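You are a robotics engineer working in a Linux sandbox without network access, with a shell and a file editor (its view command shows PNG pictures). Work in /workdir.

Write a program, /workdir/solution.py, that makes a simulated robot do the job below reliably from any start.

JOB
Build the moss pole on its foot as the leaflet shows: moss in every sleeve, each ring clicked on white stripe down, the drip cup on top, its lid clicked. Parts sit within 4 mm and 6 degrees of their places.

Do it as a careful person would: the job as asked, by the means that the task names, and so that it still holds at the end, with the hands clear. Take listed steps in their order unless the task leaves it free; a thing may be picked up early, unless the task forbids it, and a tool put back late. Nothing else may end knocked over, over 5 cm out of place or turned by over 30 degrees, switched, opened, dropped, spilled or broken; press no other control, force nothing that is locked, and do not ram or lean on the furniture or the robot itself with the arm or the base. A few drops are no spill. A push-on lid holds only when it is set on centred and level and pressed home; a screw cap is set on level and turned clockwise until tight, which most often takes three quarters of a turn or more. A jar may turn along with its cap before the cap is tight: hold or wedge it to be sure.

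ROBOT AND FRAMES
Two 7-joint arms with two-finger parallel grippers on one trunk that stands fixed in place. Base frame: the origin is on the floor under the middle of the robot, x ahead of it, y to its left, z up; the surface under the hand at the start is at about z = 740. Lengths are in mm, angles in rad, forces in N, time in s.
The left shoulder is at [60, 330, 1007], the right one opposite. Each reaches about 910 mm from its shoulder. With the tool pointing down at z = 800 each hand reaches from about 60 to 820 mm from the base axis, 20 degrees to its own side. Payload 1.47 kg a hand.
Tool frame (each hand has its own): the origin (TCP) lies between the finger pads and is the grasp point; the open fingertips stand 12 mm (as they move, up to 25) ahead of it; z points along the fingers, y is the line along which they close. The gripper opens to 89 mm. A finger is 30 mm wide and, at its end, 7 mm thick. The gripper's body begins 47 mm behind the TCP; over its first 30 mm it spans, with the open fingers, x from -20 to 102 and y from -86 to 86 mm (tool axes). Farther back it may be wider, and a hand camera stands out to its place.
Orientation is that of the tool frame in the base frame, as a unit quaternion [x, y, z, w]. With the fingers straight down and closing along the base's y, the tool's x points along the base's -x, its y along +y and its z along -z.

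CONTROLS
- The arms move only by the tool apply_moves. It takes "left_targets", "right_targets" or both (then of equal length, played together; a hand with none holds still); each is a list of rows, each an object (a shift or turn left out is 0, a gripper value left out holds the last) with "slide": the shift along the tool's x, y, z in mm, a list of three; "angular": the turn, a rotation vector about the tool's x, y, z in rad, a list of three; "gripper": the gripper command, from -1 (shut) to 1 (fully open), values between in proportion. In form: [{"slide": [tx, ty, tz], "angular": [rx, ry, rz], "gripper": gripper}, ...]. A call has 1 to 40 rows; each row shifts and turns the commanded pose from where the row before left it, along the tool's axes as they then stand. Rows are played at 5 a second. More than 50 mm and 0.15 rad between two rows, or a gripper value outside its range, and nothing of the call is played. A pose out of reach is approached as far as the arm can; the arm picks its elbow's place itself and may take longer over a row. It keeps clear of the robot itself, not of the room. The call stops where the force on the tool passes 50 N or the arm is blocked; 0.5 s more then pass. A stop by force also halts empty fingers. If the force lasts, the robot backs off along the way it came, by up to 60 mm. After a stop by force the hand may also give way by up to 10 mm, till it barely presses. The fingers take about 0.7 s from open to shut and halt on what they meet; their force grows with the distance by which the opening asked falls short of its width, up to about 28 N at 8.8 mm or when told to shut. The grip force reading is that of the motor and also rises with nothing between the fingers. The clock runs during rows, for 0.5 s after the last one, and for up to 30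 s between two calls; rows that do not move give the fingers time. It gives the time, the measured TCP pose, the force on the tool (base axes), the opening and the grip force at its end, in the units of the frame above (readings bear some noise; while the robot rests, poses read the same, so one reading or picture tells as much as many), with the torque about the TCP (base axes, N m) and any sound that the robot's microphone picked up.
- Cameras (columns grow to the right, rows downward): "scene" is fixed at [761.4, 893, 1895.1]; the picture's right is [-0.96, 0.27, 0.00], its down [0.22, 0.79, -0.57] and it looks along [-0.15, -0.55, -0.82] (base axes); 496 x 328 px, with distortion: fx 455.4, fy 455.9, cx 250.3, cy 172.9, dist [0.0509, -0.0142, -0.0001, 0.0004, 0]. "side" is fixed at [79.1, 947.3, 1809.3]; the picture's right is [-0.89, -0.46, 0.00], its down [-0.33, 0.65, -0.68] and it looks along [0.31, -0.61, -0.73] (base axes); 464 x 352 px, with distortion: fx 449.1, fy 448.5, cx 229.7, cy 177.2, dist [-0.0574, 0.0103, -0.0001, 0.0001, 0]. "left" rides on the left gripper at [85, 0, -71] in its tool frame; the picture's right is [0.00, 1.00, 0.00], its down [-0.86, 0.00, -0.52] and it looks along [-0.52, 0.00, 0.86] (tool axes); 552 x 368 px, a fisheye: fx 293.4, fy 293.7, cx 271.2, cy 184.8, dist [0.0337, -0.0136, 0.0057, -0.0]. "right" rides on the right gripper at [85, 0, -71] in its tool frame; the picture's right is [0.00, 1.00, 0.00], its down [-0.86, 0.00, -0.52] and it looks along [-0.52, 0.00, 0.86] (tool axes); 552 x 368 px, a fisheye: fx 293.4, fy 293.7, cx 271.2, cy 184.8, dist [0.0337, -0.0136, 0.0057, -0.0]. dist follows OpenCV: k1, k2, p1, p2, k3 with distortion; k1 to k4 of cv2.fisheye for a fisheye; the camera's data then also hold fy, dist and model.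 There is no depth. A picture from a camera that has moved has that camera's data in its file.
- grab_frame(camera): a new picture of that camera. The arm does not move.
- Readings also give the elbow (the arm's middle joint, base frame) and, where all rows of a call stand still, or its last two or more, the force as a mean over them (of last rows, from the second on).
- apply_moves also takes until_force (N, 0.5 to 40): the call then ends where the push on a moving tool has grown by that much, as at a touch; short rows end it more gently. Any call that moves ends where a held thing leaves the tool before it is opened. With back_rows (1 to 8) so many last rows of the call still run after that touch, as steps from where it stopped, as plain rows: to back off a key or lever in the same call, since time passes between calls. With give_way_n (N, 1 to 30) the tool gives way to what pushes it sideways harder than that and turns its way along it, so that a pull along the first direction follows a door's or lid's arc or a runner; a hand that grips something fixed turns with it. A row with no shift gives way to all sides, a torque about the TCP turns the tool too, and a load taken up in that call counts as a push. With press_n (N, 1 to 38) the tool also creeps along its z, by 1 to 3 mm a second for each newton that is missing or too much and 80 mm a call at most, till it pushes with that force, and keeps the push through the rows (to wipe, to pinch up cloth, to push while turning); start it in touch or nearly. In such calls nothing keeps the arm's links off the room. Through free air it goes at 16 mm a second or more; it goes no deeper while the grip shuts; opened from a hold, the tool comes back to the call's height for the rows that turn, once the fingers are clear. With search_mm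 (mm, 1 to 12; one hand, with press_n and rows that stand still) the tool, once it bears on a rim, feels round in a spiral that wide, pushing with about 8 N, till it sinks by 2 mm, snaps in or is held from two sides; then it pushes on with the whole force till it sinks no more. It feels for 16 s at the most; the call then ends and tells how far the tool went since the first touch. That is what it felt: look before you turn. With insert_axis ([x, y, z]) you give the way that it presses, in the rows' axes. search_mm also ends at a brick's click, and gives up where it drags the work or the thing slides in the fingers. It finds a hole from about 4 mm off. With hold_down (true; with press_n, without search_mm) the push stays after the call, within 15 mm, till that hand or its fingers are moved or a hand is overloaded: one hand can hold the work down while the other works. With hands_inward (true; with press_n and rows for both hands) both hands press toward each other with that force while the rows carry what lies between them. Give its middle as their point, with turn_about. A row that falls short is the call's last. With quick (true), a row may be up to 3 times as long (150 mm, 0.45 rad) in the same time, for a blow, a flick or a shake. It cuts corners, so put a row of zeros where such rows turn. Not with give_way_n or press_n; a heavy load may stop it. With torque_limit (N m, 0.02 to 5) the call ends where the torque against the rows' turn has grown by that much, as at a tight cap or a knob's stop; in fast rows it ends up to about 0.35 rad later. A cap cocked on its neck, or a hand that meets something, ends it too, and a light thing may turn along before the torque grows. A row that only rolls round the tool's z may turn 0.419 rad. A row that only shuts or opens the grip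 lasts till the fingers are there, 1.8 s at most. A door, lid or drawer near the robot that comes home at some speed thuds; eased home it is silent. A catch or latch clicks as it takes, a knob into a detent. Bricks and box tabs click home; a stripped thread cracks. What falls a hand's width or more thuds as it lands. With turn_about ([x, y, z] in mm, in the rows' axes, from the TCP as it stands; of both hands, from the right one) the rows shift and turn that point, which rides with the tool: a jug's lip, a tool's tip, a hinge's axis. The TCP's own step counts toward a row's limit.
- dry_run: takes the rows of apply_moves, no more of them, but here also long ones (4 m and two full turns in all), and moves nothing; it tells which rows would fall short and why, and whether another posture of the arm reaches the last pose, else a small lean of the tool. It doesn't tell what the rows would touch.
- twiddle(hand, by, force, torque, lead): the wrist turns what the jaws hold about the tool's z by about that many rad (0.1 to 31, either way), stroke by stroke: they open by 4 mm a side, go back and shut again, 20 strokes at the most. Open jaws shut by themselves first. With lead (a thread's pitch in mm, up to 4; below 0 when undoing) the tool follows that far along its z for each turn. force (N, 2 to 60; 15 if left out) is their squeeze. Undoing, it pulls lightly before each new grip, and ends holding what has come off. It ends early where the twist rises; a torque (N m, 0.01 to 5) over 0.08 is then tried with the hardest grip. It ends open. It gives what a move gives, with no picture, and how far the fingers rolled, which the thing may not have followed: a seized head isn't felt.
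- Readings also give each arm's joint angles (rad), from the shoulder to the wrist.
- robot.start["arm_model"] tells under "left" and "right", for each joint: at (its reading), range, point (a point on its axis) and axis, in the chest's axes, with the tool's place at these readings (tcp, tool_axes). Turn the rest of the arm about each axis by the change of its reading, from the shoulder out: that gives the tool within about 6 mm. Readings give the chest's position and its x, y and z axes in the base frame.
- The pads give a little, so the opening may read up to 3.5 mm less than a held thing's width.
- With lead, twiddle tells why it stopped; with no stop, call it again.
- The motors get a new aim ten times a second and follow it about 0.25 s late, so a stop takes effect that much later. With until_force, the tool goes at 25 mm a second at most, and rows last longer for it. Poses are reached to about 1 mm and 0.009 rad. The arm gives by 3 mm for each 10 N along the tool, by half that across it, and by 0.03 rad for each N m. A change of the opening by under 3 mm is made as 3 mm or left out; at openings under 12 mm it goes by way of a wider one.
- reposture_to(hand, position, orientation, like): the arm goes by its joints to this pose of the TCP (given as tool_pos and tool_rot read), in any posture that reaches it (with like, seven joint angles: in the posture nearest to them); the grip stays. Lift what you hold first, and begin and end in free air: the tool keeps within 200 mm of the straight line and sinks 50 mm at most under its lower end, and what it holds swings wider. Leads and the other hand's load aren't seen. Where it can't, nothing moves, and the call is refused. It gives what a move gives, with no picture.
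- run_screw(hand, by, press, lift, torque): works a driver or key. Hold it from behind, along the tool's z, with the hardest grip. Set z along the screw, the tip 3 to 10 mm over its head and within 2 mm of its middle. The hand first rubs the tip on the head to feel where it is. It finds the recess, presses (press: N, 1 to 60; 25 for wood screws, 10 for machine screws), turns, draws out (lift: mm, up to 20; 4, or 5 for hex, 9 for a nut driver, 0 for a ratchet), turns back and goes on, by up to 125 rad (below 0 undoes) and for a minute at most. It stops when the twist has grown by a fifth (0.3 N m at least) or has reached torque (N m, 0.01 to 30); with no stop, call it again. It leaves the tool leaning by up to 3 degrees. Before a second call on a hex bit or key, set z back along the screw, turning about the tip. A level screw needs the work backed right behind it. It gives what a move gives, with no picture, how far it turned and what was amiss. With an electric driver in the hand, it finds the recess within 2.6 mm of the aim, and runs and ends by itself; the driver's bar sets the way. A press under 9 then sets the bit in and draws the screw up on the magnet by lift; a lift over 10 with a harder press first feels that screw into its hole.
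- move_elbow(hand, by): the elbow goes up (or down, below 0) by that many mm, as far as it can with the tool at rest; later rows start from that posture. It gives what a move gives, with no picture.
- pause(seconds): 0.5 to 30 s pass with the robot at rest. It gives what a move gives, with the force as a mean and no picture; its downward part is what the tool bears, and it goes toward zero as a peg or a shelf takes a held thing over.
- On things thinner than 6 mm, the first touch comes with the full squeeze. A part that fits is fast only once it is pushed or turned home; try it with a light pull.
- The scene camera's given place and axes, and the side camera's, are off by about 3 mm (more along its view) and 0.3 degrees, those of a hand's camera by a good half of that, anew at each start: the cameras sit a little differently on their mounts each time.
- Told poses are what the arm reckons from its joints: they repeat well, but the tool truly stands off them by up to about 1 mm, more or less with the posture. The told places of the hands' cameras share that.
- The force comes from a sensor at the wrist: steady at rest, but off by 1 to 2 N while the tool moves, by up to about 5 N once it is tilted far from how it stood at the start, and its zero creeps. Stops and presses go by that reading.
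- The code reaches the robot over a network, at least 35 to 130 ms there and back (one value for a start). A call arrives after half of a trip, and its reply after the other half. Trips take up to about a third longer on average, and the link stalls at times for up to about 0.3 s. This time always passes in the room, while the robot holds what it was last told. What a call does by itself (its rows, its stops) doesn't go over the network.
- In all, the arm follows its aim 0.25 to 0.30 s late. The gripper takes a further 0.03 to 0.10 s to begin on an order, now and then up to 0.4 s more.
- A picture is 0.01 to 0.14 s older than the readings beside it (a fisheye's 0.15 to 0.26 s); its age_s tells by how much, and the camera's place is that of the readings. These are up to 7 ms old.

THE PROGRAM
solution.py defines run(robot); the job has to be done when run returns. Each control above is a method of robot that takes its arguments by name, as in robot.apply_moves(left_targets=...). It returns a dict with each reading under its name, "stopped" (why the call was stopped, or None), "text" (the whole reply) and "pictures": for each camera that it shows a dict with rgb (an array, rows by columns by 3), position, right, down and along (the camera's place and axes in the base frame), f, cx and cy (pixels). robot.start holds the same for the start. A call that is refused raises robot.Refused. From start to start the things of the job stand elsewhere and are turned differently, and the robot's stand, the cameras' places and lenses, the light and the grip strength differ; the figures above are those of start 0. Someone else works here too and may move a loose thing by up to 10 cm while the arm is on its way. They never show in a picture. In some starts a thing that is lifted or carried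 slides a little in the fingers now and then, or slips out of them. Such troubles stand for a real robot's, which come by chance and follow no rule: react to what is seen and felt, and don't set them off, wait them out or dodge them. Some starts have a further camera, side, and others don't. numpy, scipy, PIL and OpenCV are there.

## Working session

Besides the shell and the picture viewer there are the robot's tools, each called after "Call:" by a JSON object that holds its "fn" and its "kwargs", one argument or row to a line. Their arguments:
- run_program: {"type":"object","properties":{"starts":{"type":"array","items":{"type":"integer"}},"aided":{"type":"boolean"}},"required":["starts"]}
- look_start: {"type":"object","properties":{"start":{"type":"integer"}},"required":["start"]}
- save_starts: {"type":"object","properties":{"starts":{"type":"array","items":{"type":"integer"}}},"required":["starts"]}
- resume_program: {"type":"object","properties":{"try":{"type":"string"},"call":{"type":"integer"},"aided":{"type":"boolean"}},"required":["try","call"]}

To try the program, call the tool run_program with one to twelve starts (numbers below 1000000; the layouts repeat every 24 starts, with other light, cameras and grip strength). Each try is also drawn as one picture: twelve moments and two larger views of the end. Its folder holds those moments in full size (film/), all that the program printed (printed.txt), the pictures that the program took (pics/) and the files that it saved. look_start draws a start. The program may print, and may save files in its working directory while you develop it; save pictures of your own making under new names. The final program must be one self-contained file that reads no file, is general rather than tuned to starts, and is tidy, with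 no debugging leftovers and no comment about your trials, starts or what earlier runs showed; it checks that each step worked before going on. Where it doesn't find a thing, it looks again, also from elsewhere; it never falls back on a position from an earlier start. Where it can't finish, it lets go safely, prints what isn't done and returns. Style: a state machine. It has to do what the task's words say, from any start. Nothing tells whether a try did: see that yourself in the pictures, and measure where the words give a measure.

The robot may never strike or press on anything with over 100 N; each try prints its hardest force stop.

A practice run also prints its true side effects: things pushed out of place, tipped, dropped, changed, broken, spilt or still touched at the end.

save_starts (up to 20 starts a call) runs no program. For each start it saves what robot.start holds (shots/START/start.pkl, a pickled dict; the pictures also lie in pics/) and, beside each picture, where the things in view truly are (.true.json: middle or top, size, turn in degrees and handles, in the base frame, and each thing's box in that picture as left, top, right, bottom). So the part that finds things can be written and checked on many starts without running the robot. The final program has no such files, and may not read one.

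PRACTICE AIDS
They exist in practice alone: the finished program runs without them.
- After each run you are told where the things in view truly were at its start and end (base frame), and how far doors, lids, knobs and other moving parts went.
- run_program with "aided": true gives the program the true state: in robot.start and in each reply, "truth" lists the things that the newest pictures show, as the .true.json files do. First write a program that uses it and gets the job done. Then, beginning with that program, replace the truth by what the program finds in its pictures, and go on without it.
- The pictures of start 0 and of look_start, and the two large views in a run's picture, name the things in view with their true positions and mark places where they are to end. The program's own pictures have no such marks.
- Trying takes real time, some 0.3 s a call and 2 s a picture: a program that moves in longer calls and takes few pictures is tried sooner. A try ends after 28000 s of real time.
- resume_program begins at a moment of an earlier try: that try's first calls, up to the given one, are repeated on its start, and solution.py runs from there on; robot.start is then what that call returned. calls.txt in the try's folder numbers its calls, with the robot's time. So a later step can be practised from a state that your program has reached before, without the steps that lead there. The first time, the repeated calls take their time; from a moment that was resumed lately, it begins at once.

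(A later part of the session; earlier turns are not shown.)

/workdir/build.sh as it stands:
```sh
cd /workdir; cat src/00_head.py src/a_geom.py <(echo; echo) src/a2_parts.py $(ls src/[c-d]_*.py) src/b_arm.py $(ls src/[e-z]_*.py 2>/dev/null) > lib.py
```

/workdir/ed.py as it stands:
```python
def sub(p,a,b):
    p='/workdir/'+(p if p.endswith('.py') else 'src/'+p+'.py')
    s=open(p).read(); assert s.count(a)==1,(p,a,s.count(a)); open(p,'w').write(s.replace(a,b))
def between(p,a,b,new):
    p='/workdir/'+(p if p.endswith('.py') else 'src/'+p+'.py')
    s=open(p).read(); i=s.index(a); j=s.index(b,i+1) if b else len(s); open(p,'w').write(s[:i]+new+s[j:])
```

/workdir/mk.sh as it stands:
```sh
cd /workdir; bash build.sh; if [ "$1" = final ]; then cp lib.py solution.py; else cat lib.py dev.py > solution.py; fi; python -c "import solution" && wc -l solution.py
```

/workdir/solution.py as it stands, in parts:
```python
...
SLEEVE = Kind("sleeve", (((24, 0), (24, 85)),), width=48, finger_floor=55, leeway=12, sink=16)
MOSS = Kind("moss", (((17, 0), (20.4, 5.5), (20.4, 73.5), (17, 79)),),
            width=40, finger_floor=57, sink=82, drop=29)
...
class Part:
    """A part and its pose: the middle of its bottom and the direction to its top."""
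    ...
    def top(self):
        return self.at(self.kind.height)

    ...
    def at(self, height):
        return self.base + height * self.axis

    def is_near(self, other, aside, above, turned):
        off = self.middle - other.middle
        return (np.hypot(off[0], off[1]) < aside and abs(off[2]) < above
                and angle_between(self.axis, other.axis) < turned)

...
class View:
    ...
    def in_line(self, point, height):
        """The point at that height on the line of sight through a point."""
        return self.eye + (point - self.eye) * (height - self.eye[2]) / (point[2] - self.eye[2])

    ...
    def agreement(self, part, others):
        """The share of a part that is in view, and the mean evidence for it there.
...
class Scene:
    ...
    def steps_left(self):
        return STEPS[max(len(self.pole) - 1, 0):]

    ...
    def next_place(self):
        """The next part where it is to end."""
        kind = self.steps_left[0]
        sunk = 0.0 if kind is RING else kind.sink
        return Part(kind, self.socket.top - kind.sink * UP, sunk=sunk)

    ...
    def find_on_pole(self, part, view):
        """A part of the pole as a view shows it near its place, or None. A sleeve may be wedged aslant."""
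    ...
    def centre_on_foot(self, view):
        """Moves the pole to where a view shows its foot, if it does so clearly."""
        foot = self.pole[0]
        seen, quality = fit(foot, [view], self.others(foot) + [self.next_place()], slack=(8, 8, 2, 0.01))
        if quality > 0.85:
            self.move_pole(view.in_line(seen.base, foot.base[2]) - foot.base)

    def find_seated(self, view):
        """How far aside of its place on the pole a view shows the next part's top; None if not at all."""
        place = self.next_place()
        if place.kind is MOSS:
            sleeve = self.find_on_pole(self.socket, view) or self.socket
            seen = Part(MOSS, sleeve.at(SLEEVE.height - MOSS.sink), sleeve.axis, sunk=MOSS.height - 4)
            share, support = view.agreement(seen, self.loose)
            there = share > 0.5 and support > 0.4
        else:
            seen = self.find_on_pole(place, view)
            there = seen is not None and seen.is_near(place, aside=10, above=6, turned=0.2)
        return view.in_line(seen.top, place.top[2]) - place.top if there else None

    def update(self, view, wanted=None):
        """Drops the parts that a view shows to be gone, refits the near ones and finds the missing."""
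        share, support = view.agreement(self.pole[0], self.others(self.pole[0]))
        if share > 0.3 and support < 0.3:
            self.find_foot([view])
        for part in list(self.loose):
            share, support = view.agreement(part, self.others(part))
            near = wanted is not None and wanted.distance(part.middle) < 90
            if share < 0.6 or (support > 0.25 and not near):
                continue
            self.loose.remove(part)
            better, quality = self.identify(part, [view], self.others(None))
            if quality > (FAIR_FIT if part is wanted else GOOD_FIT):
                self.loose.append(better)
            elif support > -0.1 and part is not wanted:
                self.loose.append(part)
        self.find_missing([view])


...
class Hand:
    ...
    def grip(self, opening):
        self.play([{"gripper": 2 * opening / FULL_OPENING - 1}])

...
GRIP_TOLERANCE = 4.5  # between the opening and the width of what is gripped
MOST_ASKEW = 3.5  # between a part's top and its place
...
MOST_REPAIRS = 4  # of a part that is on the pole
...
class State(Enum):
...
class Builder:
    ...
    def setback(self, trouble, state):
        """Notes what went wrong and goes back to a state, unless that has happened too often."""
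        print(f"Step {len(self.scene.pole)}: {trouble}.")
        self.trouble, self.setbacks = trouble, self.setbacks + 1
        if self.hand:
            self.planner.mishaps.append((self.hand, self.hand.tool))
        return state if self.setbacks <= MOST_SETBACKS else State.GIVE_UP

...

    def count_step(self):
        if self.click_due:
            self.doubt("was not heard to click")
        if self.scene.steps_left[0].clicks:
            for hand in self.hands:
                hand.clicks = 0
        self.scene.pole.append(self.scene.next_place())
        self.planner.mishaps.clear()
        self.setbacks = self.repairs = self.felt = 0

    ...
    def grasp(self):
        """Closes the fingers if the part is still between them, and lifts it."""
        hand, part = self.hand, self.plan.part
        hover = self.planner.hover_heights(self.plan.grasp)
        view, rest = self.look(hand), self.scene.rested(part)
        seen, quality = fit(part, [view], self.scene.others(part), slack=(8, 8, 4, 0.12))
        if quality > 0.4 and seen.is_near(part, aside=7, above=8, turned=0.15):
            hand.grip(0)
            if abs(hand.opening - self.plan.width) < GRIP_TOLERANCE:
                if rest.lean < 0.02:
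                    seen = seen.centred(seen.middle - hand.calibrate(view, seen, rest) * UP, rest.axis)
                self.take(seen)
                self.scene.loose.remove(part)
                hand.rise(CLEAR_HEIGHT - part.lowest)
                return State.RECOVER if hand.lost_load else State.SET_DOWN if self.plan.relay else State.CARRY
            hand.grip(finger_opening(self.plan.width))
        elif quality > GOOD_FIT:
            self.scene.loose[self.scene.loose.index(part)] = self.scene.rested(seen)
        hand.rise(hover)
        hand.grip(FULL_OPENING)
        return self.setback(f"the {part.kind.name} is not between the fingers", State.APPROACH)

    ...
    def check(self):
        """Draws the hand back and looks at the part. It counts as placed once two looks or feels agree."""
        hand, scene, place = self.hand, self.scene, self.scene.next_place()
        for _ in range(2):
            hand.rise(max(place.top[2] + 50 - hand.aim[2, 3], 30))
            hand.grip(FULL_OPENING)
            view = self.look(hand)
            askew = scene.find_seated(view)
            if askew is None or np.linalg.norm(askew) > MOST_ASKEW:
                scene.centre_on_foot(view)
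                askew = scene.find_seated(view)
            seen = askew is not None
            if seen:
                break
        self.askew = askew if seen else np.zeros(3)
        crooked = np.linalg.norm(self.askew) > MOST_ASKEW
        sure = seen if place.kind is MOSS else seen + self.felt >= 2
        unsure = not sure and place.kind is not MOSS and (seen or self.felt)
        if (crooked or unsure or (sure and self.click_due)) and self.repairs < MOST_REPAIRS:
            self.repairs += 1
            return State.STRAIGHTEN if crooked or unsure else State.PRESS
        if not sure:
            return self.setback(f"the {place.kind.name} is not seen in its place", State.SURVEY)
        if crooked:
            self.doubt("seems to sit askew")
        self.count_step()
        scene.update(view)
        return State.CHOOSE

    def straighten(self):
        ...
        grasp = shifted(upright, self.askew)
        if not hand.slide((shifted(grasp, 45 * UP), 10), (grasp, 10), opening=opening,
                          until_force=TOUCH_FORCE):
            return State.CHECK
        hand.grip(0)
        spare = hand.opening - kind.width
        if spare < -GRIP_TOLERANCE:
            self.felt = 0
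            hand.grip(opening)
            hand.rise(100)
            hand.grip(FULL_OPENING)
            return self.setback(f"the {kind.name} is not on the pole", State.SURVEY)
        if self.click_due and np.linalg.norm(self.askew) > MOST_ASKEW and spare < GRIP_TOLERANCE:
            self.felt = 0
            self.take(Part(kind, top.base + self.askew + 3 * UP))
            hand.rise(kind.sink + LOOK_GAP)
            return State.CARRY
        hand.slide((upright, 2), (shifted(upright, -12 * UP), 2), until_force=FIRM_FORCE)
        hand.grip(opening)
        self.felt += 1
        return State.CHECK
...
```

```bash
cd /workdir && cat src/a2_parts* src/f_plan*
```

```text
# --------------------------------------------------------------------------------------------
# The kit
# --------------------------------------------------------------------------------------------

@dataclass(frozen=True)
class Kind:
    """A round part of the kit. Heights count from its bottom."""

    name: str
    pieces: tuple  # convex solids of revolution, each a list of (radius, height)
    width: float = 0.0  # across the place where it is held from above
    finger_floor: float = 0.0  # the fingertips reach down to here then
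    leeway: float = 4.0  # they may be so much lower still when it goes onto the pole
    sink: float = 0.0  # how far its bottom goes below the rim that takes it
    drop: float = 0.0  # it is let go so far above its place
    clicks: bool = False
    lying_lean: float = np.pi / 2  # of its axis when it has fallen over

    @property
    def radius(self):
        return max(r for piece in self.pieces for r, _ in piece)

    @property
    def height(self):
        return max(z for piece in self.pieces for _, z in piece)

    @property
    def waist(self):
        """The middle of its widest piece, where it is held from the side."""
        widest = max(self.pieces, key=max)
        return (widest[0][1] + widest[-1][1]) / 2


FOOT = Kind("foot", (((62, 0), (62, 9)), ((28, 9), (28, 28))))
SLEEVE = Kind("sleeve", (((24, 0), (24, 85)),), width=48, finger_floor=55, leeway=12, sink=16)
MOSS = Kind("moss", (((17, 0), (20.4, 5.5), (20.4, 73.5), (17, 79)),),
            width=40, finger_floor=57, sink=82, drop=29)
RING = Kind("ring", (((28, 0), (28, 29)),), width=56, finger_floor=4, leeway=12, sink=10, clicks=True)
CUP = Kind("cup", (((23.5, 0), (24, 18)), ((24, 18), (27, 22), (27, 50))),
           width=54, finger_floor=23, leeway=6, sink=16, lying_lean=1.42)
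LID = Kind("lid", (((23, 0), (23, 7)), ((28, 7), (28, 10), (9, 14)), ((9, 14), (9, 27))),
           width=18, finger_floor=15, sink=7, clicks=True, lying_lean=2.41)
STEPS = (SLEEVE, MOSS, RING) * 3 + (CUP, LID)
STRIPE_TOP = 8.0  # a ring is white up to here
RING_SHELF = (10.0, 13.0)  # the heights of the lower and upper face of its shelf
RING_HOLE = 10.0  # the radius of the hole in that
CUP_MOUTH = 24.0  # the inner radius of the cup's rim


@dataclass(eq=False)
class Part:
    """A part and its pose: the middle of its bottom and the direction to its top."""

    kind: Kind
    base: np.ndarray
    axis: np.ndarray = field(default_factory=UP.copy)
    sunk: float = 0.0  # so much of it is hidden in the part below

    @property
    def frame(self):
        return pose(self.base, np.column_stack([*across(self.axis), self.axis]))

    @property
    def middle(self):
        return self.at(self.kind.height / 2)

    @property
    def top(self):
        return self.at(self.kind.height)

    @property
    def lean(self):
        return angle_between(self.axis, UP)

    @property
    def heading(self):
        return np.arctan2(self.axis[1], self.axis[0])

    @property
    def lying(self):
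        return 0.45 < self.lean < np.pi - 0.45

    @property
    def lowest(self):
        """The height of its lowest point."""
        return min(self.at(z)[2] - r * np.sin(self.lean) for piece in self.kind.pieces for r, z in piece)

    def at(self, height):
        return self.base + height * self.axis

    def is_near(self, other, aside, above, turned):
        off = self.middle - other.middle
        return (np.hypot(off[0], off[1]) < aside and abs(off[2]) < above
                and angle_between(self.axis, other.axis) < turned)

    def centred(self, middle, axis):
        """The same part with its middle and axis elsewhere."""
        return replace(self, base=middle - axis * self.kind.height / 2, axis=axis)

    def moved(self, frame):
        return replace(self, base=placed(frame, self.base), axis=frame[:3, :3] @ self.axis)

    def flipped(self):
        return self.centred(self.middle, -self.axis)

    def laid(self, heading):
        """The same part fallen over, with its top towards a heading."""
        lean = self.kind.lying_lean
        return self.centred(self.middle, turn(UP, heading) @ [np.sin(lean), 0.0, np.cos(lean)])

    def resting(self, level):
        """The same part, raised or lowered until it touches that level."""
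        return replace(self, base=self.base + (level - self.lowest) * UP)

    def hulls(self, pieces=None):
        """For each convex piece, points whose hull it is."""
        outward, frame = circle(24), self.frame
        return [placed(frame, np.vstack([r * outward + z * UP for r, z in piece]))
                for piece in pieces or self.kind.pieces]

    def coloured_pieces(self, eye):
        """The pieces that show the part's own colour to this eye."""
        floor = self.sunk
        if self.kind is RING and (eye - self.base) @ self.axis > 0:
            floor = STRIPE_TOP
        return [[(r, max(z, floor)) for r, z in piece]
                for piece in self.kind.pieces if piece[-1][1] > floor]

    def distance(self, points):
        """How far points are from the part, which counts as solid."""
        along = (points - self.base) @ self.axis
        off = np.sqrt(np.maximum(np.sum((points - self.base) ** 2, -1) - along ** 2, 0))
        nearest = np.inf
        for piece in self.kind.pieces:
            side = off - max(r for r, _ in piece)
            end = np.maximum(piece[0][1] - along, along - piece[-1][1])
            outside = np.hypot(np.maximum(side, 0), np.maximum(end, 0))
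            nearest = np.minimum(nearest, outside + np.minimum(np.maximum(side, end), 0))
        return nearest


def fingertip(opening):
    """How far the fingertips stand ahead of the TCP; they swing forward as they close."""
    return np.sqrt(55.0 ** 2 - (opening / 2 - 9.0) ** 2) - 30.5


@dataclass
class Board:
    """The kit board: its middle and the directions across it (away from the robot) and along it."""

    middle: np.ndarray
    axes: np.ndarray

    def excess(self, points):
        """How far points are past its edges, across it and along it; negative over the board."""
        return np.abs((points[..., :2] - self.middle) @ self.axes) - np.array(BOARD_SIZE) / 2

    def outside(self, points):
        return self.excess(points).max(-1)

    def outward(self, point):
        """The way out over the edge that is nearest to a point."""
        axis = self.axes[:, np.argmax(self.excess(point))]
        return np.append(axis * np.sign((point[:2] - self.middle) @ axis), 0.0)

    def beyond(self, points):
        """How far points are past its far edge, where the leaflet stands."""
        return (points[..., :2] - self.middle) @ self.axes[:, 0] - BOARD_SIZE[0] / 2

    def level(self, points):
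        """The height of whatever is under the points, board or table."""
        return np.where(self.outside(points) < 0, BOARD_Z, TABLE_Z)


# --------------------------------------------------------------------------------------------
# Planning
# --------------------------------------------------------------------------------------------

LEAST_GAP = 5.0
CAMERA = np.array([85.0, 0.0, -71.0])
LOOK_GAP = 25.0  # between the held part and the pole while both are looked at
LOOK_ANGLE = 0.22  # between the fingers' direction and the camera's line to the pole then
CLEAR_HEIGHT = BOARD_Z + 110  # above all loose parts
STRAIGHT_TILTS = (0.0, 0.2, 0.4)  # of the fingers against a part's axis, to put it on the pole
STEEP_TILTS = (0.55, 0.8, 1.05)  # to stand a lying part up
OVER_TILTS = (2.1, 2.35, 2.6)  # to lay down one that is the wrong way up
YAWS = np.linspace(0, 2 * np.pi, 24, endpoint=False)


def gripper_balls(opening):
    """Balls (x, y, z, radius) that stand for the gripper in the tool frame; fingers are points."""
    half, tip = opening / 2, fingertip(opening)
    balls = [(90, 0, -79, 25), (55, 0, -105, 20), (-42, 0, -90, 23), (-42, 0, -108, 23),
             (0, 0, -64, 23), (0, 0, -165, 45), (0, 0, -205, 45), (0, 0, -250, 48)]
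    for side in (-1, 1):
        balls += [(x, side * (half + y), tip - z, 0)
                  for x in (-15, 15) for y, z in ((0, 0), (7, 0), (13, 8), (13, 26), (15, 42))]
        balls += [(0, side * (half + 7), tip, 0), (0, side * (half + 13), tip - 17, 0),
                  (0, side * (half + 12), tip - 54, 17), (0, side * (half + 26), tip - 76, 21),
                  (0, side * 34, -64, 24), (0, side * 27, -100, 32), (0, side * 20, -135, 38)]
    return np.array(balls, float)


def load_balls(held):
    """Balls that stand for a held part in the tool frame."""
    if held is None:
        return np.zeros((0, 4))
    return np.array([(*held.at(share * held.kind.height), held.kind.radius) for share in (0.25, 0.5, 0.75)])


def all_placed(frames, points):
    return np.einsum("kab,nb->kna", frames[:, :3, :3], points) + frames[:, None, :3, 3]


def arm_balls(arm, postures, opening, held=None):
    """Centres (for each posture) and radii of balls that stand for an arm.

    There are five for the upper arm, four for the elbow and five for the forearm; then the tool's.
    """
    links, points = arm.links(postures), arm.points
    upper = points[1] + np.linspace(0, 1, 5)[:, None] * (points[2] - points[1])
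    back = arm.axes[4] * np.dot(points[3] - points[4], arm.axes[4])
    elbow = (points[3] + np.outer([0, 0, 0.6, 1], points[4] + 0.85 * back - points[3])
             + np.outer([0, 85, 60, 0], arm.outward * arm.axes[3]))
    fore = (points[4] + np.outer([0.65, 0.45, 0.25, 0, 0], back)
            + np.outer([0, 40, 72, 72, 0], arm.outward * arm.axes[5]))
    tool = np.vstack([gripper_balls(opening), load_balls(held)])
    centres = [all_placed(links[:, 1], upper), all_placed(links[:, 3], elbow), all_placed(links[:, 4], fore),
               all_placed(links[:, 6] @ arm.tool, tool[:, :3])]
    radii = [[70] * 5, [90, 72, 70, 68], [62, 58, 52, 66, 66], tool[:, 3]]
    return np.concatenate(centres, 1), np.concatenate(radii)


def travel_time(starts, ends):
    return 0.9 + 1.1 * np.abs(ends - starts).max(-1)


def carry_time(starts, ends):
    """With a load, the wrist cannot turn over, and the shoulder had better not."""
    crossings = starts * ends < 0
    return np.where(crossings[..., 5], np.inf, travel_time(starts, ends) + crossings[..., 1])


def crowding(gap):
    """The seconds that it is worth to avoid so narrow a gap."""
    return np.where(gap < LEAST_GAP, np.inf, 8 * ramp(gap, 22, LEAST_GAP) ** 2)


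def from_the_side(tilt):
    return abs(tilt) > max(STRAIGHT_TILTS)


def grasp_width(kind, tilt):
    return 2 * kind.radius if from_the_side(tilt) else kind.width


def finger_opening(width):
    return min(width + 26.0, FULL_OPENING)


def raised(tools, heights):
    result = tools.copy()
    result[:, 2, 3] += heights
    return result


def kept_above(tools, width, level):
    """The tool poses, raised where the fingers would come too near a level at work on that width."""
    points = np.vstack([gripper_balls(opening)[:, :3] for opening in (width, finger_opening(width))])
    return raised(tools, np.maximum(level + 2.5 - all_placed(tools, points)[..., 2].min(1), 0))


@dataclass
class Stops:
    """Ways to work at one place: the tool poses there, postures to come in from, and their costs."""

    tools: np.ndarray
    postures: np.ndarray
    costs: np.ndarray


@dataclass
class Plan:
    """Which hand takes which part how, and whether only to put it down again elsewhere."""

    cost: float
    hand: Hand
    part: Part
    grasp: np.ndarray
    width: float
    posture: np.ndarray
    relay: bool

    def grasp_of(self, part):
        """The same grasp for the part as it now stands."""
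        change = turn_onto(self.part.axis, part.axis)
        return pose(part.middle - change @ self.part.middle, change) @ self.grasp


class Planner:
    """Chooses grasps, postures and ways that keep clear of the scene and of the robot itself."""

    def __init__(self, scene, hands):
        self.scene, self.hands = scene, hands
        self.mishaps = []  # the hands and tool poses at which the present step has gone wrong
        self.parked = {hand: self.viewpoint(hand, 270, 570, 1180) for hand in hands}

    @staticmethod
    def viewpoint(hand, x, y, z=1130):
        """A posture from which the hand's camera looks down at the table; y counts to its side."""
        side = hand.arm.outward
        goal = pose([x, side * y, z], pointing_down(-side * 0.35, -0.26))
        return hand.arm.solve(goal[None], np.array([80.0]), np.array([False]))[0][0]

    def other(self, hand):
        return next(other for other in self.hands if other is not hand)

    def room_gaps(self, centres, radii, ignore=()):
        """For each set of balls, the least gap to the parts, the table and the leaflet."""
        board, heights = self.scene.board, centres[..., 2]
        floor = np.where(board.outside(centres) < radii + 4, BOARD_Z, TABLE_Z)
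        gaps = [heights - floor + np.where(radii == 0, 3 * (heights - floor), 0),
                self.scene.leaflet_distance(centres), 720 - np.abs(centres[..., 1])]
        gaps += [part.distance(centres) for part in self.scene.parts if part not in ignore]
        return np.min(np.min(gaps, axis=0) - radii, axis=1)

    def gaps(self, hand, postures, opening, held=None, ignore=(), other_parked=True):
        """For each posture, the least gap between this arm and anything else."""
        centres, radii = arm_balls(hand.arm, postures, opening, held)
        other = self.other(hand)
        other_posture = self.parked[other] if other_parked else other.joints
        other_centres, other_radii = arm_balls(other.arm, other_posture[None], FULL_OPENING)
        columns = [arm.shoulder - drop * UP for arm in (hand.arm, other.arm) for drop in range(70, 400, 55)]
        fixed = np.vstack([other_centres[0, other_radii > 20], columns])
        fixed_radii = np.concatenate([other_radii[other_radii > 20] + 20, np.full(len(columns), 75)])
        far = (np.arange(len(radii)) >= 9) & (radii > 0)
        to_fixed = np.linalg.norm(centres[:, far, None] - fixed, axis=3) - fixed_radii - radii[far, None]
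        to_self = np.linalg.norm(centres[:, 13:, None] - centres[:, None, :5], axis=3) - 70 - radii[13:, None]
        return np.min([self.room_gaps(centres[:, 3:], radii[3:], ignore),
                       to_fixed.min((1, 2)), to_self.min((1, 2))], axis=0)

    def wariness(self, hand, tools):
        """The seconds that it is worth not to try again as before: with this hand, from these poses."""
        costs = np.zeros(len(tools))
        for tool in (tool for other, tool in self.mishaps if other is hand):
            near = np.linalg.norm(tools[:, :2, 3] - tool[:2, 3], axis=1) < 70
            costs += 1.5 + 8 * (near & (tools[:, :3, 0] @ tool[:3, 0] > 0.8))
        return costs

    def stops(self, hand, entries, tools, openings, ignore, held=None):
        """All postures from which the tool can slide from an entry pose to its working pose.

        The first opening is that at the entry; the fingers pass through the others at work.
        """
        free = np.all([self.room_gaps(all_placed(tools, balls[:, :3]), balls[:, 3], ignore) > LEAST_GAP
                       for balls in map(gripper_balls, openings[1:])], axis=0)
        index, elbow, over = (a.ravel() for a in np.meshgrid(np.flatnonzero(free), (80, 170, -80), (0, 1)))
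        if len(index) == 0:
            return None
        postures, usable = hand.arm.solve(entries[index], elbow, over > 0)
        if not usable.any():
            return None
        index, postures, costs = index[usable], postures[usable], (3.0 * over + 0.5 * (elbow != 80))[usable]
        gap, now = self.gaps(hand, postures, openings[0], held), postures
        above = raised(tools, entries[:, 2, 3] - tools[:, 2, 3])
        for goals in (above, (above + tools) / 2, tools):
            now, usable = hand.arm.follow(now, goals[index])
            gap = np.min([gap] + [self.gaps(hand, now, opening, None, ignore) for opening in openings[1:]], 0)
            costs = costs + np.where(usable, 0.0, np.inf)
        costs += crowding(gap) + hand.arm.strain(postures) + hand.arm.strain(now)
        costs += self.wariness(hand, entries[index])
        usable = np.isfinite(costs)
        return Stops(tools[index][usable], postures[usable], costs[usable]) if usable.any() else None

    @staticmethod
    def grasps(part, tilt):
        """Tool poses all round a part, with the fingers leaning by the tilt against its axis."""
        kind = part.kind
        level = across(part.axis)[0]
        own_axes = np.column_stack([np.cross(level, part.axis), level, part.axis])
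        axes = np.array([own_axes @ pointing_down(yaw, tilt) for yaw in YAWS])
        axes = axes[axes[:, 2, 2] < -0.45]
        if from_the_side(tilt):
            point, depth = part.at(kind.waist), 9.0
        else:
            point, depth = part.at(kind.finger_floor + 15 * abs(np.sin(tilt))), 0.0
        ahead = fingertip(grasp_width(kind, tilt)) - depth
        return np.array([pose(point - ahead * a[:, 2], a) for a in axes])

    @staticmethod
    def hover_heights(tools):
        """How far above a grasp the hand comes in."""
        return np.maximum(CLEAR_HEIGHT + 20 - tools[..., 2, 3], 60.0)

    def pick_stops(self, hand, part, tilt):
        tools, width = self.grasps(part, tilt), grasp_width(part.kind, tilt)
        if len(tools) == 0:
            return None
        if from_the_side(tilt):
            tools = kept_above(tools, width, part.lowest)
        openings = FULL_OPENING, finger_opening(width), width
        return self.stops(hand, raised(tools, self.hover_heights(tools)), tools, openings, [part])

    @staticmethod
    def tools_for(held, place, axes):
        """The tool poses with these axes that bring a held part's middle to that of a place."""
        return np.array([pose(place.middle - a @ held.middle, a) for a in axes])

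    @staticmethod
    def turned_axes(held, lean):
        """Tool axes for all yaws that give a held part this lean, with the fingers mostly down."""
        axis = pointing_down() @ held.axis
        wanted = np.array([np.copysign(np.sin(lean), axis[0]), 0.0, np.cos(lean)])
        return np.array([turn(UP, yaw) @ turn_onto(axis, wanted) @ pointing_down() for yaw in YAWS])

    @staticmethod
    def look_offset(held):
        """From where a held part is seated to where it and the pole's top are both in view."""
        sight = np.array([-np.sin(LOOK_ANGLE), 0.0, np.cos(LOOK_ANGLE)])
        rim = held.at(-LOOK_GAP)
        seen = CAMERA + sight * np.dot(rim - CAMERA, held.axis) / np.dot(sight, held.axis)
        return held.at(held.kind.sink) - seen

    def pole_stops(self, hand, held):
        """Ways to put a held part on the pole."""
        kind, offset = held.kind, self.look_offset(held)
        tools = self.tools_for(held, self.scene.next_place(), self.turned_axes(held, 0.0))
        entries = np.array([shifted(tool, tool[:3, :3] @ offset) for tool in tools])
        openings = kind.width, finger_opening(kind.width)
        return self.stops(hand, entries, raised(tools, kind.drop), openings, self.scene.pole, held)

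    def free_spots(self, hand, but):
        """Points on the board with room round them, handy for this hand and for the pole's."""
        scene, spots = self.scene, ground_at(BOARD_Z + 20)[::5, ::5].reshape(-1, 3)
        builder = min(self.hands, key=lambda h: np.linalg.norm(h.arm.shoulder - scene.pole[0].base))
        room = np.min([part.distance(spots) for part in scene.parts if part is not but], axis=0)
        costs = np.where((scene.board.outside(spots) < -55) & (room > 55), 0.0, np.inf)
        costs += np.maximum(110 - room, 0) + np.maximum(150 - scene.pole[0].distance(spots), 0)
        for arm in (hand.arm, builder.arm):
            costs += np.maximum(np.abs(np.linalg.norm((spots - arm.shoulder)[:, :2], axis=1) - 450) - 70, 0)
        chosen = []
        while len(chosen) < 4 and np.isfinite(costs.min()):
            chosen.append(spots[np.argmin(costs)])
            costs[np.linalg.norm(spots - chosen[-1], axis=1) < 90] = np.inf
        return chosen

    def spot_stops(self, hand, held, width, but=None):
        """Ways to put a held part down on the board: upright if the wrist allows, else on its side.

        The lid is put down aslant then, and settles by itself.
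        """
        lean = angle_between(held.axis, -UP) - max(STEEP_TILTS)
        lean = 0.0 if lean < 0.3 else lean if held.kind is LID else np.pi / 2
        axes, tools = self.turned_axes(held, lean), []
        for spot in self.free_spots(hand, but):
            place = held.centred(spot, axes[0] @ held.axis).resting(BOARD_Z)
            tools += list(self.tools_for(held, place, axes))
        if not tools:
            return None
        tools, openings = kept_above(np.array(tools), width, BOARD_Z), (width, finger_opening(width), width)
        return self.stops(hand, raised(tools, CLEAR_HEIGHT - BOARD_Z), tools, openings, [but], held)

    def plans(self, parts, tilts, relay):
        """The best plan for each hand, part and tilt that has one."""
        for hand in self.hands:
            for tilt in sorted({sign * tilt for tilt in tilts for sign in (-1, 1)}):
                drops = None
                for part in parts:
                    picks, width = self.pick_stops(hand, part, tilt), grasp_width(part.kind, tilt)
                    if picks is None:
                        continue
                    held = part.moved(np.linalg.inv(picks.tools[0]))
                    if relay:
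                        drops = self.spot_stops(hand, held, width, part)
                    else:
                        drops = drops or self.pole_stops(hand, held)
                    if drops is None:
                        continue
                    onward = (carry_time(picks.postures[:, None], drops.postures) + drops.costs).min(1)
                    costs = picks.costs + travel_time(hand.joints, picks.postures) + onward
                    costs += 8 * np.abs(picks.tools[:, 2, 1]) + 8 * hand.dazzle
                    costs += 0 if relay else (35 if part.kind.clicks else 10) * abs(tilt)
                    costs += np.linalg.norm(part.base - self.scene.pole[0].base) / 60
                    best = np.argmin(costs)
                    if np.isfinite(costs[best]):
                        yield Plan(costs[best], hand, part, picks.tools[best], width,
                                   picks.postures[best], relay)

    def choices(self):
        """Plans for the next step, best first: straight to the pole, by way of the board, or
        clearing a neighbour away."""
        wanted = [part for part in self.scene.loose if part.kind is self.scene.steps_left[0]]
        neighbours = [other for other in self.scene.loose if other not in wanted
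                      and any(other.distance(part.middle) < 70 for part in wanted)]
        upright = [part for part in wanted if part.lean < 0.8]
        toppled = [part for part in wanted if part.lean > 1.9]
        all_tilts = STRAIGHT_TILTS + STEEP_TILTS
        for parts, tilts, relay in ((upright, STRAIGHT_TILTS, False), (wanted, all_tilts, True),
                                    (toppled, OVER_TILTS, True), (neighbours, all_tilts, True)):
            yield from sorted(self.plans(parts, tilts, relay), key=lambda plan: plan.cost)

    def can_slide(self, hand, goal, opening, ignore):
        """Whether the tool gets to a pose in a straight line, clear of everything but the ignored."""
        postures, start = hand.joints[None], hand.tool[:3, 3]
        for share in (0.3, 0.6, 0.8, 1.0):
            step = pose(start + share * (goal[:3, 3] - start), goal[:3, :3])
            postures, usable = hand.arm.follow(postures, step[None], steps=6, margin=0.03)
            if not usable[0] or self.gaps(hand, postures, opening, None, ignore, other_parked=False)[0] < 1:
                return False
        return True

    def way_gaps(self, hand, starts, ends):
        """The least gap on each straight way of the joints; negative where it swings too wide."""
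        shares = np.linspace(0, 1, 21)[:, None]
        postures = (starts[:, None] + shares * (ends - starts)[:, None]).reshape(-1, 7)
        gaps = self.gaps(hand, postures, hand.opening, hand.held, other_parked=False).reshape(-1, 21)
        path = hand.arm.tools(postures)[:, :3, 3].reshape(-1, 21, 3)
        swing = np.linalg.norm(path - path[:, :1] - shares * (path[:, -1:] - path[:, :1]), axis=2).max(1)
        sink = np.minimum(path[:, 0, 2], path[:, -1, 2]) - path[..., 2].min(1)
        near_ends = np.minimum(gaps[:, :1] + 120 * shares.T, gaps[:, -1:] + 120 * (1 - shares.T))
        return np.where((swing < 180) & (sink < 40), (gaps - np.minimum(near_ends, 25)).min(1) + 3, -1.0)

    def ways(self, hand, goal):
        """Lists of postures that lead to the goal with room to spare, quickest first."""
        start = hand.joints
        if self.gaps(hand, goal[None], hand.opening, hand.held, other_parked=False)[0] < 0:
            return
        if self.way_gaps(hand, start[None], goal[None])[0] > 0:
            yield [goal]
        middles = start + np.array([0, 0.25, 0.5, 0.75, 1])[:, None] * (goal - start)
        tools = hand.arm.tools(middles)
        outward = unit((tools[:, :3, 3] - hand.arm.shoulder) * [1, 1, 0])
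        vias = [self.parked[hand][None]]
        for lift in (0, 60, 130, 210, 300):
            for spread in (0, -110, 110):
                goals = raised(tools, lift)
                goals[:, :3, 3] += spread * outward
                postures, usable = hand.arm.follow(middles, goals, steps=10)
                vias.append(postures[usable])
        vias = np.vstack(vias)
        vias = vias[(self.gaps(hand, vias, hand.opening, hand.held, other_parked=False) > 25)
                    & (np.isfinite(carry_time(start, vias)) | (hand.held is None))]
        if len(vias) == 0:
            return
        firsts = self.way_gaps(hand, np.tile(start, (len(vias), 1)), vias) > 0
        lasts = self.way_gaps(hand, vias, np.tile(goal, (len(vias), 1))) > 0
        pairs = [(a, b) for a in np.flatnonzero(firsts) for b in np.flatnonzero(lasts)]
        pairs.sort(key=lambda p: travel_time(start, vias[p[0]]) + travel_time(vias[p[1]], goal)
                   + (p[0] != p[1]) * travel_time(vias[p[0]], vias[p[1]]))
        for a, b in pairs[:300]:
            if a == b:
                yield [vias[a], goal]
            elif self.way_gaps(hand, vias[[a]], vias[[b]])[0] > 0:
                yield [vias[a], vias[b], goal]
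```

```bash
cd /workdir && grep -v "refused\|reposture" runs/037_start3/log.txt | cut -c1-330 | sed -n '50,125p'; tail -30 runs/037_start20/log.txt | cut -c1-250; cat dv.py
```

```text
  LETGO moss [1.7, -3.6, 0.0]
      !190.3 left at [347.1, -129.8, 1019.0] F[0.2, 0.3, 0.0] w65.6 None ['heard: thud']
      !191.5 left at [347.1, -129.8, 1019.0] F[0.1, 0.3, 0.0] w65.6 None ['heard: thud']
Step 5: the moss has slipped out of the fingers.
 194.2 v24 recover->CHECK cpu0.0 
Step 5: the moss is not seen in its place.
 200.5 v26 check->SURVEY cpu0.2 sleeve[341.0, -113.8, 892.9]/0 q0.85
  TRUE [0.0, 0.0, 0.0] [('sleeve', [342.0, -117.0, 895.0], 12), ('core', [344.0, -123.0, 803.0], 0), ('ring', [345.0, -124.0, 851.0], 0)]
 285.0 v37 survey->CHOOSE cpu11.0 board[428.0, -160.0] sleeve[395.7, 177.1, 791.5]/0 moss[302.5, 114.1, 788.5]/0 ring[404.3, -378.4, 763.5]/0 ring[378.1, -539.1, 763.5]/0 lid[500.6, -462.5, 762.5]/0 cup[257.6, -445.3, 770.5]/16 foot[345.1, -123.0, 763.0]/0 sleeve[345.1, -123.0, 803.5]/0 moss[345.1, -123.0, 803.5]/0 ring[345.1, -
 293.9 v37 choose->APPROACH cpu1.4 right moss[302.5, 114.1, 788.5]/0 relay=False cost10.2 z[0.0, 0.0, -1.0] q[2.0, 0.4, -1.0, 2.0, 0.4, 1.0, 1.8]
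 298.6 v38 approach->GRASP cpu0.2 moss[300.9, 118.4, 788.5]/0
 303.0 v39 grasp->CARRY cpu0.1 moss[300.9, 118.0, 785.1]/1 q0.87 held[0.2, 0.0, 80.8] tilt-0.1 w40.0 c-3.4
 304.9 v39 carry->AIM cpu0.1 
Step 5: the part or the pole has shifted.
 306.1 v40 aim->CARRY cpu0.2  held[-1.2, -0.1, 81.2] tilt0.9 w40.0 c-1.7 qh0.89 n5 rim[339.1, -105.9, 935.7] qs0.86 seat[344.7, -126.6, 933.2]
 308.1 v40 carry->AIM cpu0.1 
 311.0 v41 aim->SEAT cpu0.2  held[-0.4, 0.3, 82.4] tilt0.8 w40.0 c-0.1 qh0.88 n5 rim[336.8, -107.6, 935.7] qs0.77 seat[336.5, -106.9, 936.1]
      !315.1 right at [336.5, -105.9, 1015.2] F[0.0, -0.1, 0.7] w40.0  the force on the tool changed by as much as was asked []
      !316.7 right at [337.0, -106.3, 1015.1] F[0.0, 0.0, 0.9] w40.0  the force on the tool changed by as much as was asked []
      !334.0 right at [337.2, -105.1, 1014.9] F[-0.3, -0.1, 8.4] w40.0 None ['the right tool went since the first touch: [0.1, 0.9, -0.2]']
      !335.7 right at [337.4, -105.2, 1015.3] F[0.3, 0.1, 2.2] w40.0  the force on the tool changed by as much as was asked []
Step 5: the moss did not find its seat.
 336.8 v41 seat->CARRY cpu0.0  held[-0.4, 0.3, 82.4] tilt0.8 w40.0 c-0.1 at[336.5, -106.1, 1041.8] clicks=0
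 338.2 v41 carry->AIM cpu0.1 
Step 5: the part or the pole has shifted.
 339.3 v42 aim->CARRY cpu0.4  held[-2.0, 0.2, 84.4] tilt2.2 w40.0 c-0.5 qh0.87 n16 rim[343.6, -123.7, 933.5] qs1.00 seat[336.5, -106.9, 936.1]
 341.8 v42 carry->AIM cpu0.1 
 344.8 v43 aim->SEAT cpu0.2  held[-2.5, 0.3, 83.5] tilt3.1 w40.0 c-0.7 qh0.88 n2 rim[344.8, -125.9, 933.8] qs0.95 seat[343.1, -127.1, 935.3]
 353.1 v43 seat->CHECK cpu0.0  at[342.4, -127.7, 964.3] clicks=0
 356.5 v44 check->CHOOSE cpu0.3 sleeve[344.6, -125.7, 889.4]/0 q0.89
  TRUE [0.9, 0.8, 0.0] [('core', [347.0, -123.0, 891.0], 0), ('core', [345.0, -124.0, 803.0], 0), ('ring', [346.0, -124.0, 851.0], 0)]
 362.6 v44 choose->APPROACH cpu2.6 right ring[404.3, -378.4, 763.5]/0 relay=False cost15.9 z[0.0, 0.0, -1.0] q[1.0, -0.7, -1.1, 2.6, -0.7, 1.0, -0.6]
 369.3 v45 approach->GRASP cpu0.3 ring[400.1, -383.5, 763.5]/0
 374.1 v46 grasp->CARRY cpu0.1 ring[400.4, -383.6, 762.5]/0 q0.93 held[0.3, 0.0, 26.6] tilt0.2 w55.2 c-0.8
 375.9 v46 carry->AIM cpu0.1 
 378.9 v47 aim->SEAT cpu0.2  held[0.1, 0.5, 26.9] tilt0.4 w55.2 c-1.0 qh0.96 n2 rim[348.4, -125.3, 933.9] qs1.00 seat[348.3, -125.9, 950.7]
  LETGO ring [-0.0, -0.0, 0.0]
Step 6: the ring has slipped out of the fingers.
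 385.4 v47 recover->CHECK cpu0.0 
 388.5 v48 check->STRAIGHTEN cpu0.1 ring[349.1, -125.4, 938.6]/0 q0.98
  TRUE [0.8, -0.1, 0.0] [('core', [345.0, -124.0, 803.0], 0), ('ring', [346.0, -124.0, 851.0], 0), ('ring', [346.0, -124.0, 940.0], 0)]
      !395.4 right at [348.9, -125.1, 953.8] F[-0.2, -0.4, 1.5] w54.8  the force on the tool changed by as much as was asked []
 396.4 v48 straighten->CHECK cpu0.0 
 399.6 v49 check->PRESS cpu0.1 ring[349.1, -124.9, 938.6]/0 q0.98
  TRUE [0.7, 0.3, 0.0] [('core', [345.0, -124.0, 803.0], 0), ('ring', [346.0, -124.0, 851.0], 0), ('ring', [347.0, -123.0, 940.0], 0)]
      !408.4 right at [353.0, -120.6, 961.3] F[0.1, -0.4, 1.9] w0.0  the force on the tool changed by as much as was asked ['heard: snap']
 409.8 v49 press->CHECK cpu0.0 
 413.7 v50 check->CHOOSE cpu0.3 ring[348.7, -124.8, 937.5]/0 q0.99
  TRUE [-0.1, 0.9, 0.0] [('core', [345.0, -123.0, 803.0], 0), ('ring', [345.0, -124.0, 851.0], 0), ('ring', [346.0, -123.0, 939.0], 0)]
 418.4 v50 choose->APPROACH cpu1.8 right sleeve[395.7, 177.1, 791.5]/0 relay=False cost11.0 z[0.0, 0.0, -1.0] q[0.4, 0.7, 0.7, 1.5, -0.5, 1.1, -0.0]
 423.2 v51 approach->GRASP cpu0.3 sleeve[395.8, 174.6, 791.5]/0
 427.9 v52 grasp->CARRY cpu0.1 sleeve[395.9, 174.6, 789.1]/1 q0.98 held[0.4, -0.0, 79.6] tilt-0.2 w47.5 c-1.3
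 430.5 v52 carry->AIM cpu0.1 
 433.4 v53 aim->SEAT cpu0.3  held[-0.2, 0.7, 79.9] tilt-0.2 w47.5 c-1.7 qh1.00 n2 rim[347.5, -125.7, 952.7] qs0.99 seat[346.7, -125.5, 1016.5]
      !438.6 right at [346.4, -126.3, 1014.7] F[0.0, -0.3, 1.1] w47.5  the force on the tool changed by as much as was asked []
 439.9 v53 seat->CHECK cpu0.0  at[346.3, -126.2, 1014.7] clicks=0
 443.3 v54 check->CHOOSE cpu0.3 sleeve[347.0, -125.5, 977.9]/0 q0.87
  TRUE [-0.7, 1.3, 0.0] [('core', [345.0, -123.0, 803.0], 0), ('ring', [346.0, -124.0, 851.0], 0), ('ring', [346.0, -123.0, 939.0], 0)]
Step 8: there is no clear way to a moss.
 443.3 v54 choose->SURVEY cpu0.0 
Step 8: no moss is to be seen.
 527.5 v65 survey->GIVE_UP cpu12.8 board[428.0, -160.0] ring[378.7, -539.1, 763.5]/0 lid[500.6, -462.1, 762.5]/0 cup[257.1, -445.1, 770.4]/16 foot[345.4, -122.6, 763.0]/0 sleeve[345.4, -122.6, 803.5]/0 moss[345.4, -122.6, 803.5]/0 ring[345.4, -122.6, 850.5]/0 sleeve[345.4, -122.6, 891.5]/0 moss[345.4, -122.6, 891.5]/0 ring[345.4
Not done, because no moss is to be seen. Still to go on the pole: moss, ring, cup, lid.
 537.1 v65 give_up->None cpu0.0 
 481.7 v61 grasp->APPROACH cpu0.1 moss[167.2, -322.9, 757.7]/89 q0.82
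 487.4 v62 approach->GRASP cpu0.1 moss[167.5, -325.2, 760.4]/90
Step 8: the moss is not between the fingers.
 493.7 v63 grasp->APPROACH cpu0.1 moss[167.4, -323.4, 757.7]/89 q0.81
 499.3 v64 approach->GRASP cpu0.1 moss[167.4, -325.2, 760.4]/90
Step 8: the moss is not between the fingers.
 506.0 v65 grasp->APPROACH cpu0.1 moss[167.5, -323.2, 757.3]/89 q0.86
 511.7 v66 approach->GRASP cpu0.1 moss[167.5, -325.2, 760.4]/90
Step 8: the moss is not between the fingers.
 518.1 v67 grasp->APPROACH cpu0.1 moss[167.6, -323.1, 757.6]/89 q0.84
 523.8 v68 approach->GRASP cpu0.1 moss[167.4, -325.6, 760.4]/90
Step 8: the moss is not between the fingers.
 530.3 v69 grasp->APPROACH cpu0.1 moss[166.9, -322.8, 756.8]/89 q0.86
 536.0 v70 approach->GRASP cpu0.1 moss[167.5, -325.3, 760.4]/90
Step 8: the moss is not between the fingers.
 542.4 v71 grasp->APPROACH cpu0.1 moss[167.5, -323.3, 757.8]/88 q0.84
 548.3 v72 approach->GRASP cpu0.1 moss[167.8, -326.1, 760.4]/90
Step 8: the moss is not between the fingers.
 555.0 v73 grasp->APPROACH cpu0.1 moss[167.4, -323.5, 758.0]/88 q0.81
 560.6 v74 approach->GRASP cpu0.1 moss[167.4, -325.8, 760.4]/90
Step 8: the moss is not between the fingers.
 567.0 v75 grasp->APPROACH cpu0.1 moss[167.3, -323.4, 757.7]/89 q0.87
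 572.7 v76 approach->GRASP cpu0.1 moss[167.5, -326.3, 760.4]/90
Step 8: the moss is not between the fingers.
 579.2 v77 grasp->APPROACH cpu0.1 moss[167.6, -323.6, 757.4]/89 q0.80
 583.0 v78 approach->GRASP cpu0.1 moss[167.5, -325.5, 760.4]/90
Step 8: the moss is not between the fingers.
 589.5 v79 grasp->GIVE_UP cpu0.1 moss[167.3, -323.5, 757.0]/87 q0.86
Not done, because the moss is not between the fingers. Still to go on the pole: moss, ring, cup, lid.
 591.3 v79 give_up->None cpu0.0 
from tv import *
import sys
KK={k.name:k for k in (FOOT,SLEEVE,MOSS,RING,CUP,LID)}
def load(R,n):
    d=pickle.load(open(f'{R}/v{n:03d}.pkl','rb')); v=View(d['pic'],d['tool'],d['opening'],d.get('corr',0.))
    v.blocked=np.unpackbits(d['blocked'])[:v.blocked.size].reshape(v.shape)>0; v.classify(d['tone'])
    mk=lambda t:Part(KK[t[0]],t[1],t[2],t[3])
    sc=Scene(Board(*d['board'])); sc.loose=[mk(t) for t in d['loose']]; sc.pole=[mk(t) for t in d['pole']]
    sc.open_table=d['open'] if 'open' in d else pickle.load(open(f"shots/{int(R.split('start')[1])%24}/open.pkl",'rb')) if glob.glob(f"shots/{int(R.split('start')[1])%24}/open.pkl") else sc.open_table
    held=mk(d['held']) if d['held'] else None; sc.in_hand=held.kind if held else None
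    return d,v,sc,held
def rundir(a):
    a=str(a).split(':'); return glob.glob(f'runs/{int(a[0]):03d}_start'+(a[1] if len(a)>1 else '*'))[0]
if __name__=='__main__':
    R=rundir(sys.argv[1]); ims=[]; mode=sys.argv[2]
    for n in map(int,sys.argv[3:]):
        d,v,sc,held=load(R,n); P=[p for p in sc.parts if p.sunk<p.kind.height]+([held.moved(d['tool'])] if held else [])
        if 'o' in mode or 'r' in mode:
            im=draw(v,P if 'o' in mode else [],sc=1,others=P); cv2.putText(im,f"{n} {d['state']}",(3,14),0,.5,(0,0,255),1); ims.append(im)
        if 'm' in mode: ims.append(marks(v))
    mosaic(ims,3 if len(ims)>4 and len(ims)%3==0 or len(ims)==3 or len(ims)==5 else 2 if len(ims)>1 else 1)
```

View /workdir/runs/037_start20/film.png

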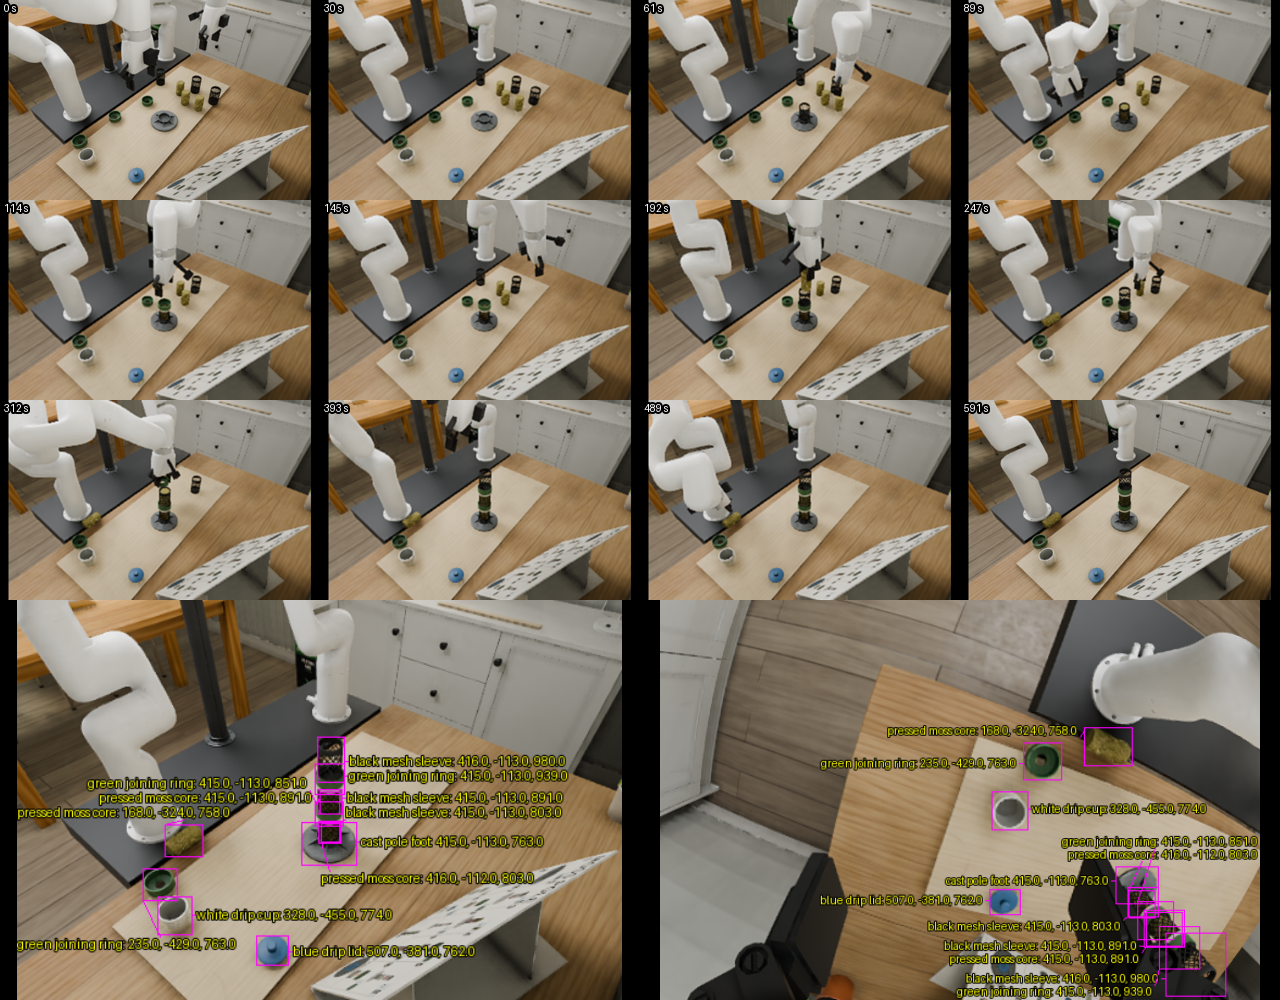

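```bash
cd /workdir && cat > e_tmp.py <<'EOF'
from ed import *
between('d_scene','    def find_seated(self, view):','    def update(self, view, wanted=None):','''    def find_seated(self, view):
        """Whether a view shows the next part on the pole, and how far the pole's top is out of line."""
        place = self.next_place()
        if place.kind is MOSS:
            sleeve = self.find_on_pole(self.socket, view) or self.socket
            seen = Part(MOSS, sleeve.at(SLEEVE.height - MOSS.sink), sleeve.axis, sunk=MOSS.height - 4)
            share, support = view.agreement(seen, self.loose)
            return share > 0.5 and support > 0.4, view.in_line(seen.top, place.top[2]) - place.top
        seen = self.find_on_pole(place, view)
        if seen is None or not seen.is_near(place, aside=10, above=6, turned=0.2):
            return False, np.zeros(3)
        return True, view.in_line(seen.top, place.top[2]) - place.top

''')
sub('g_build','''            askew = scene.find_seated(view)
            if askew is None or np.linalg.norm(askew) > MOST_ASKEW:
                scene.centre_on_foot(view)
                askew = scene.find_seated(view)
            seen = askew is not None
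            if seen:
                break
        self.askew = askew if seen else np.zeros(3)
        crooked = np.linalg.norm(self.askew) > MOST_ASKEW
        sure = seen if place.kind is MOSS else seen + self.felt >= 2
        unsure = not sure and place.kind is not MOSS and (seen or self.felt)
        if (crooked or unsure or (sure and self.click_due)) and self.repairs < MOST_REPAIRS:
            self.repairs += 1
            return State.STRAIGHTEN if crooked or unsure else State.PRESS
        if not sure:
            return self.setback(f"the {place.kind.name} is not seen in its place", State.SURVEY)
        if crooked:
''','''            seen, self.askew = scene.find_seated(view)
            if self.crooked or not seen:
                scene.centre_on_foot(view)
                seen, self.askew = scene.find_seated(view)
            if seen:
                break
        sure = seen if place.kind is MOSS else seen + self.felt >= 2
        unsure = not sure and place.kind is not MOSS and (seen or self.felt)
        if (self.crooked or unsure or (sure and self.click_due)) and self.repairs < MOST_REPAIRS:
            self.repairs += 1
            return State.STRAIGHTEN if self.crooked or unsure else State.PRESS
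        if not sure:
            return self.setback(f"the {place.kind.name} is not seen in its place", State.SURVEY)
        if self.crooked:
''')
sub('g_build','''    def count_step(self):''','''    @property
    def crooked(self):
        return np.linalg.norm(self.askew) > MOST_ASKEW

    def count_step(self):''')
sub('g_build','if self.click_due and np.linalg.norm(self.askew) > MOST_ASKEW and spare < GRIP_TOLERANCE:','if self.click_due and self.crooked and spare < GRIP_TOLERANCE:')
sub('g_build','''        hand.grip(opening)
        self.felt += 1
''','''        hand.grip(opening)
        if kind is scene.steps_left[0]:
            self.felt += 1
''')
sub('g_build','''is not between the fingers", State.APPROACH)''','''is not between the fingers", State.CHOOSE)''')
EOF
python e_tmp.py && bash mk.sh && cat dev6.py >> solution.py && python -c "import solution"
```

```text
2010 solution.py
```

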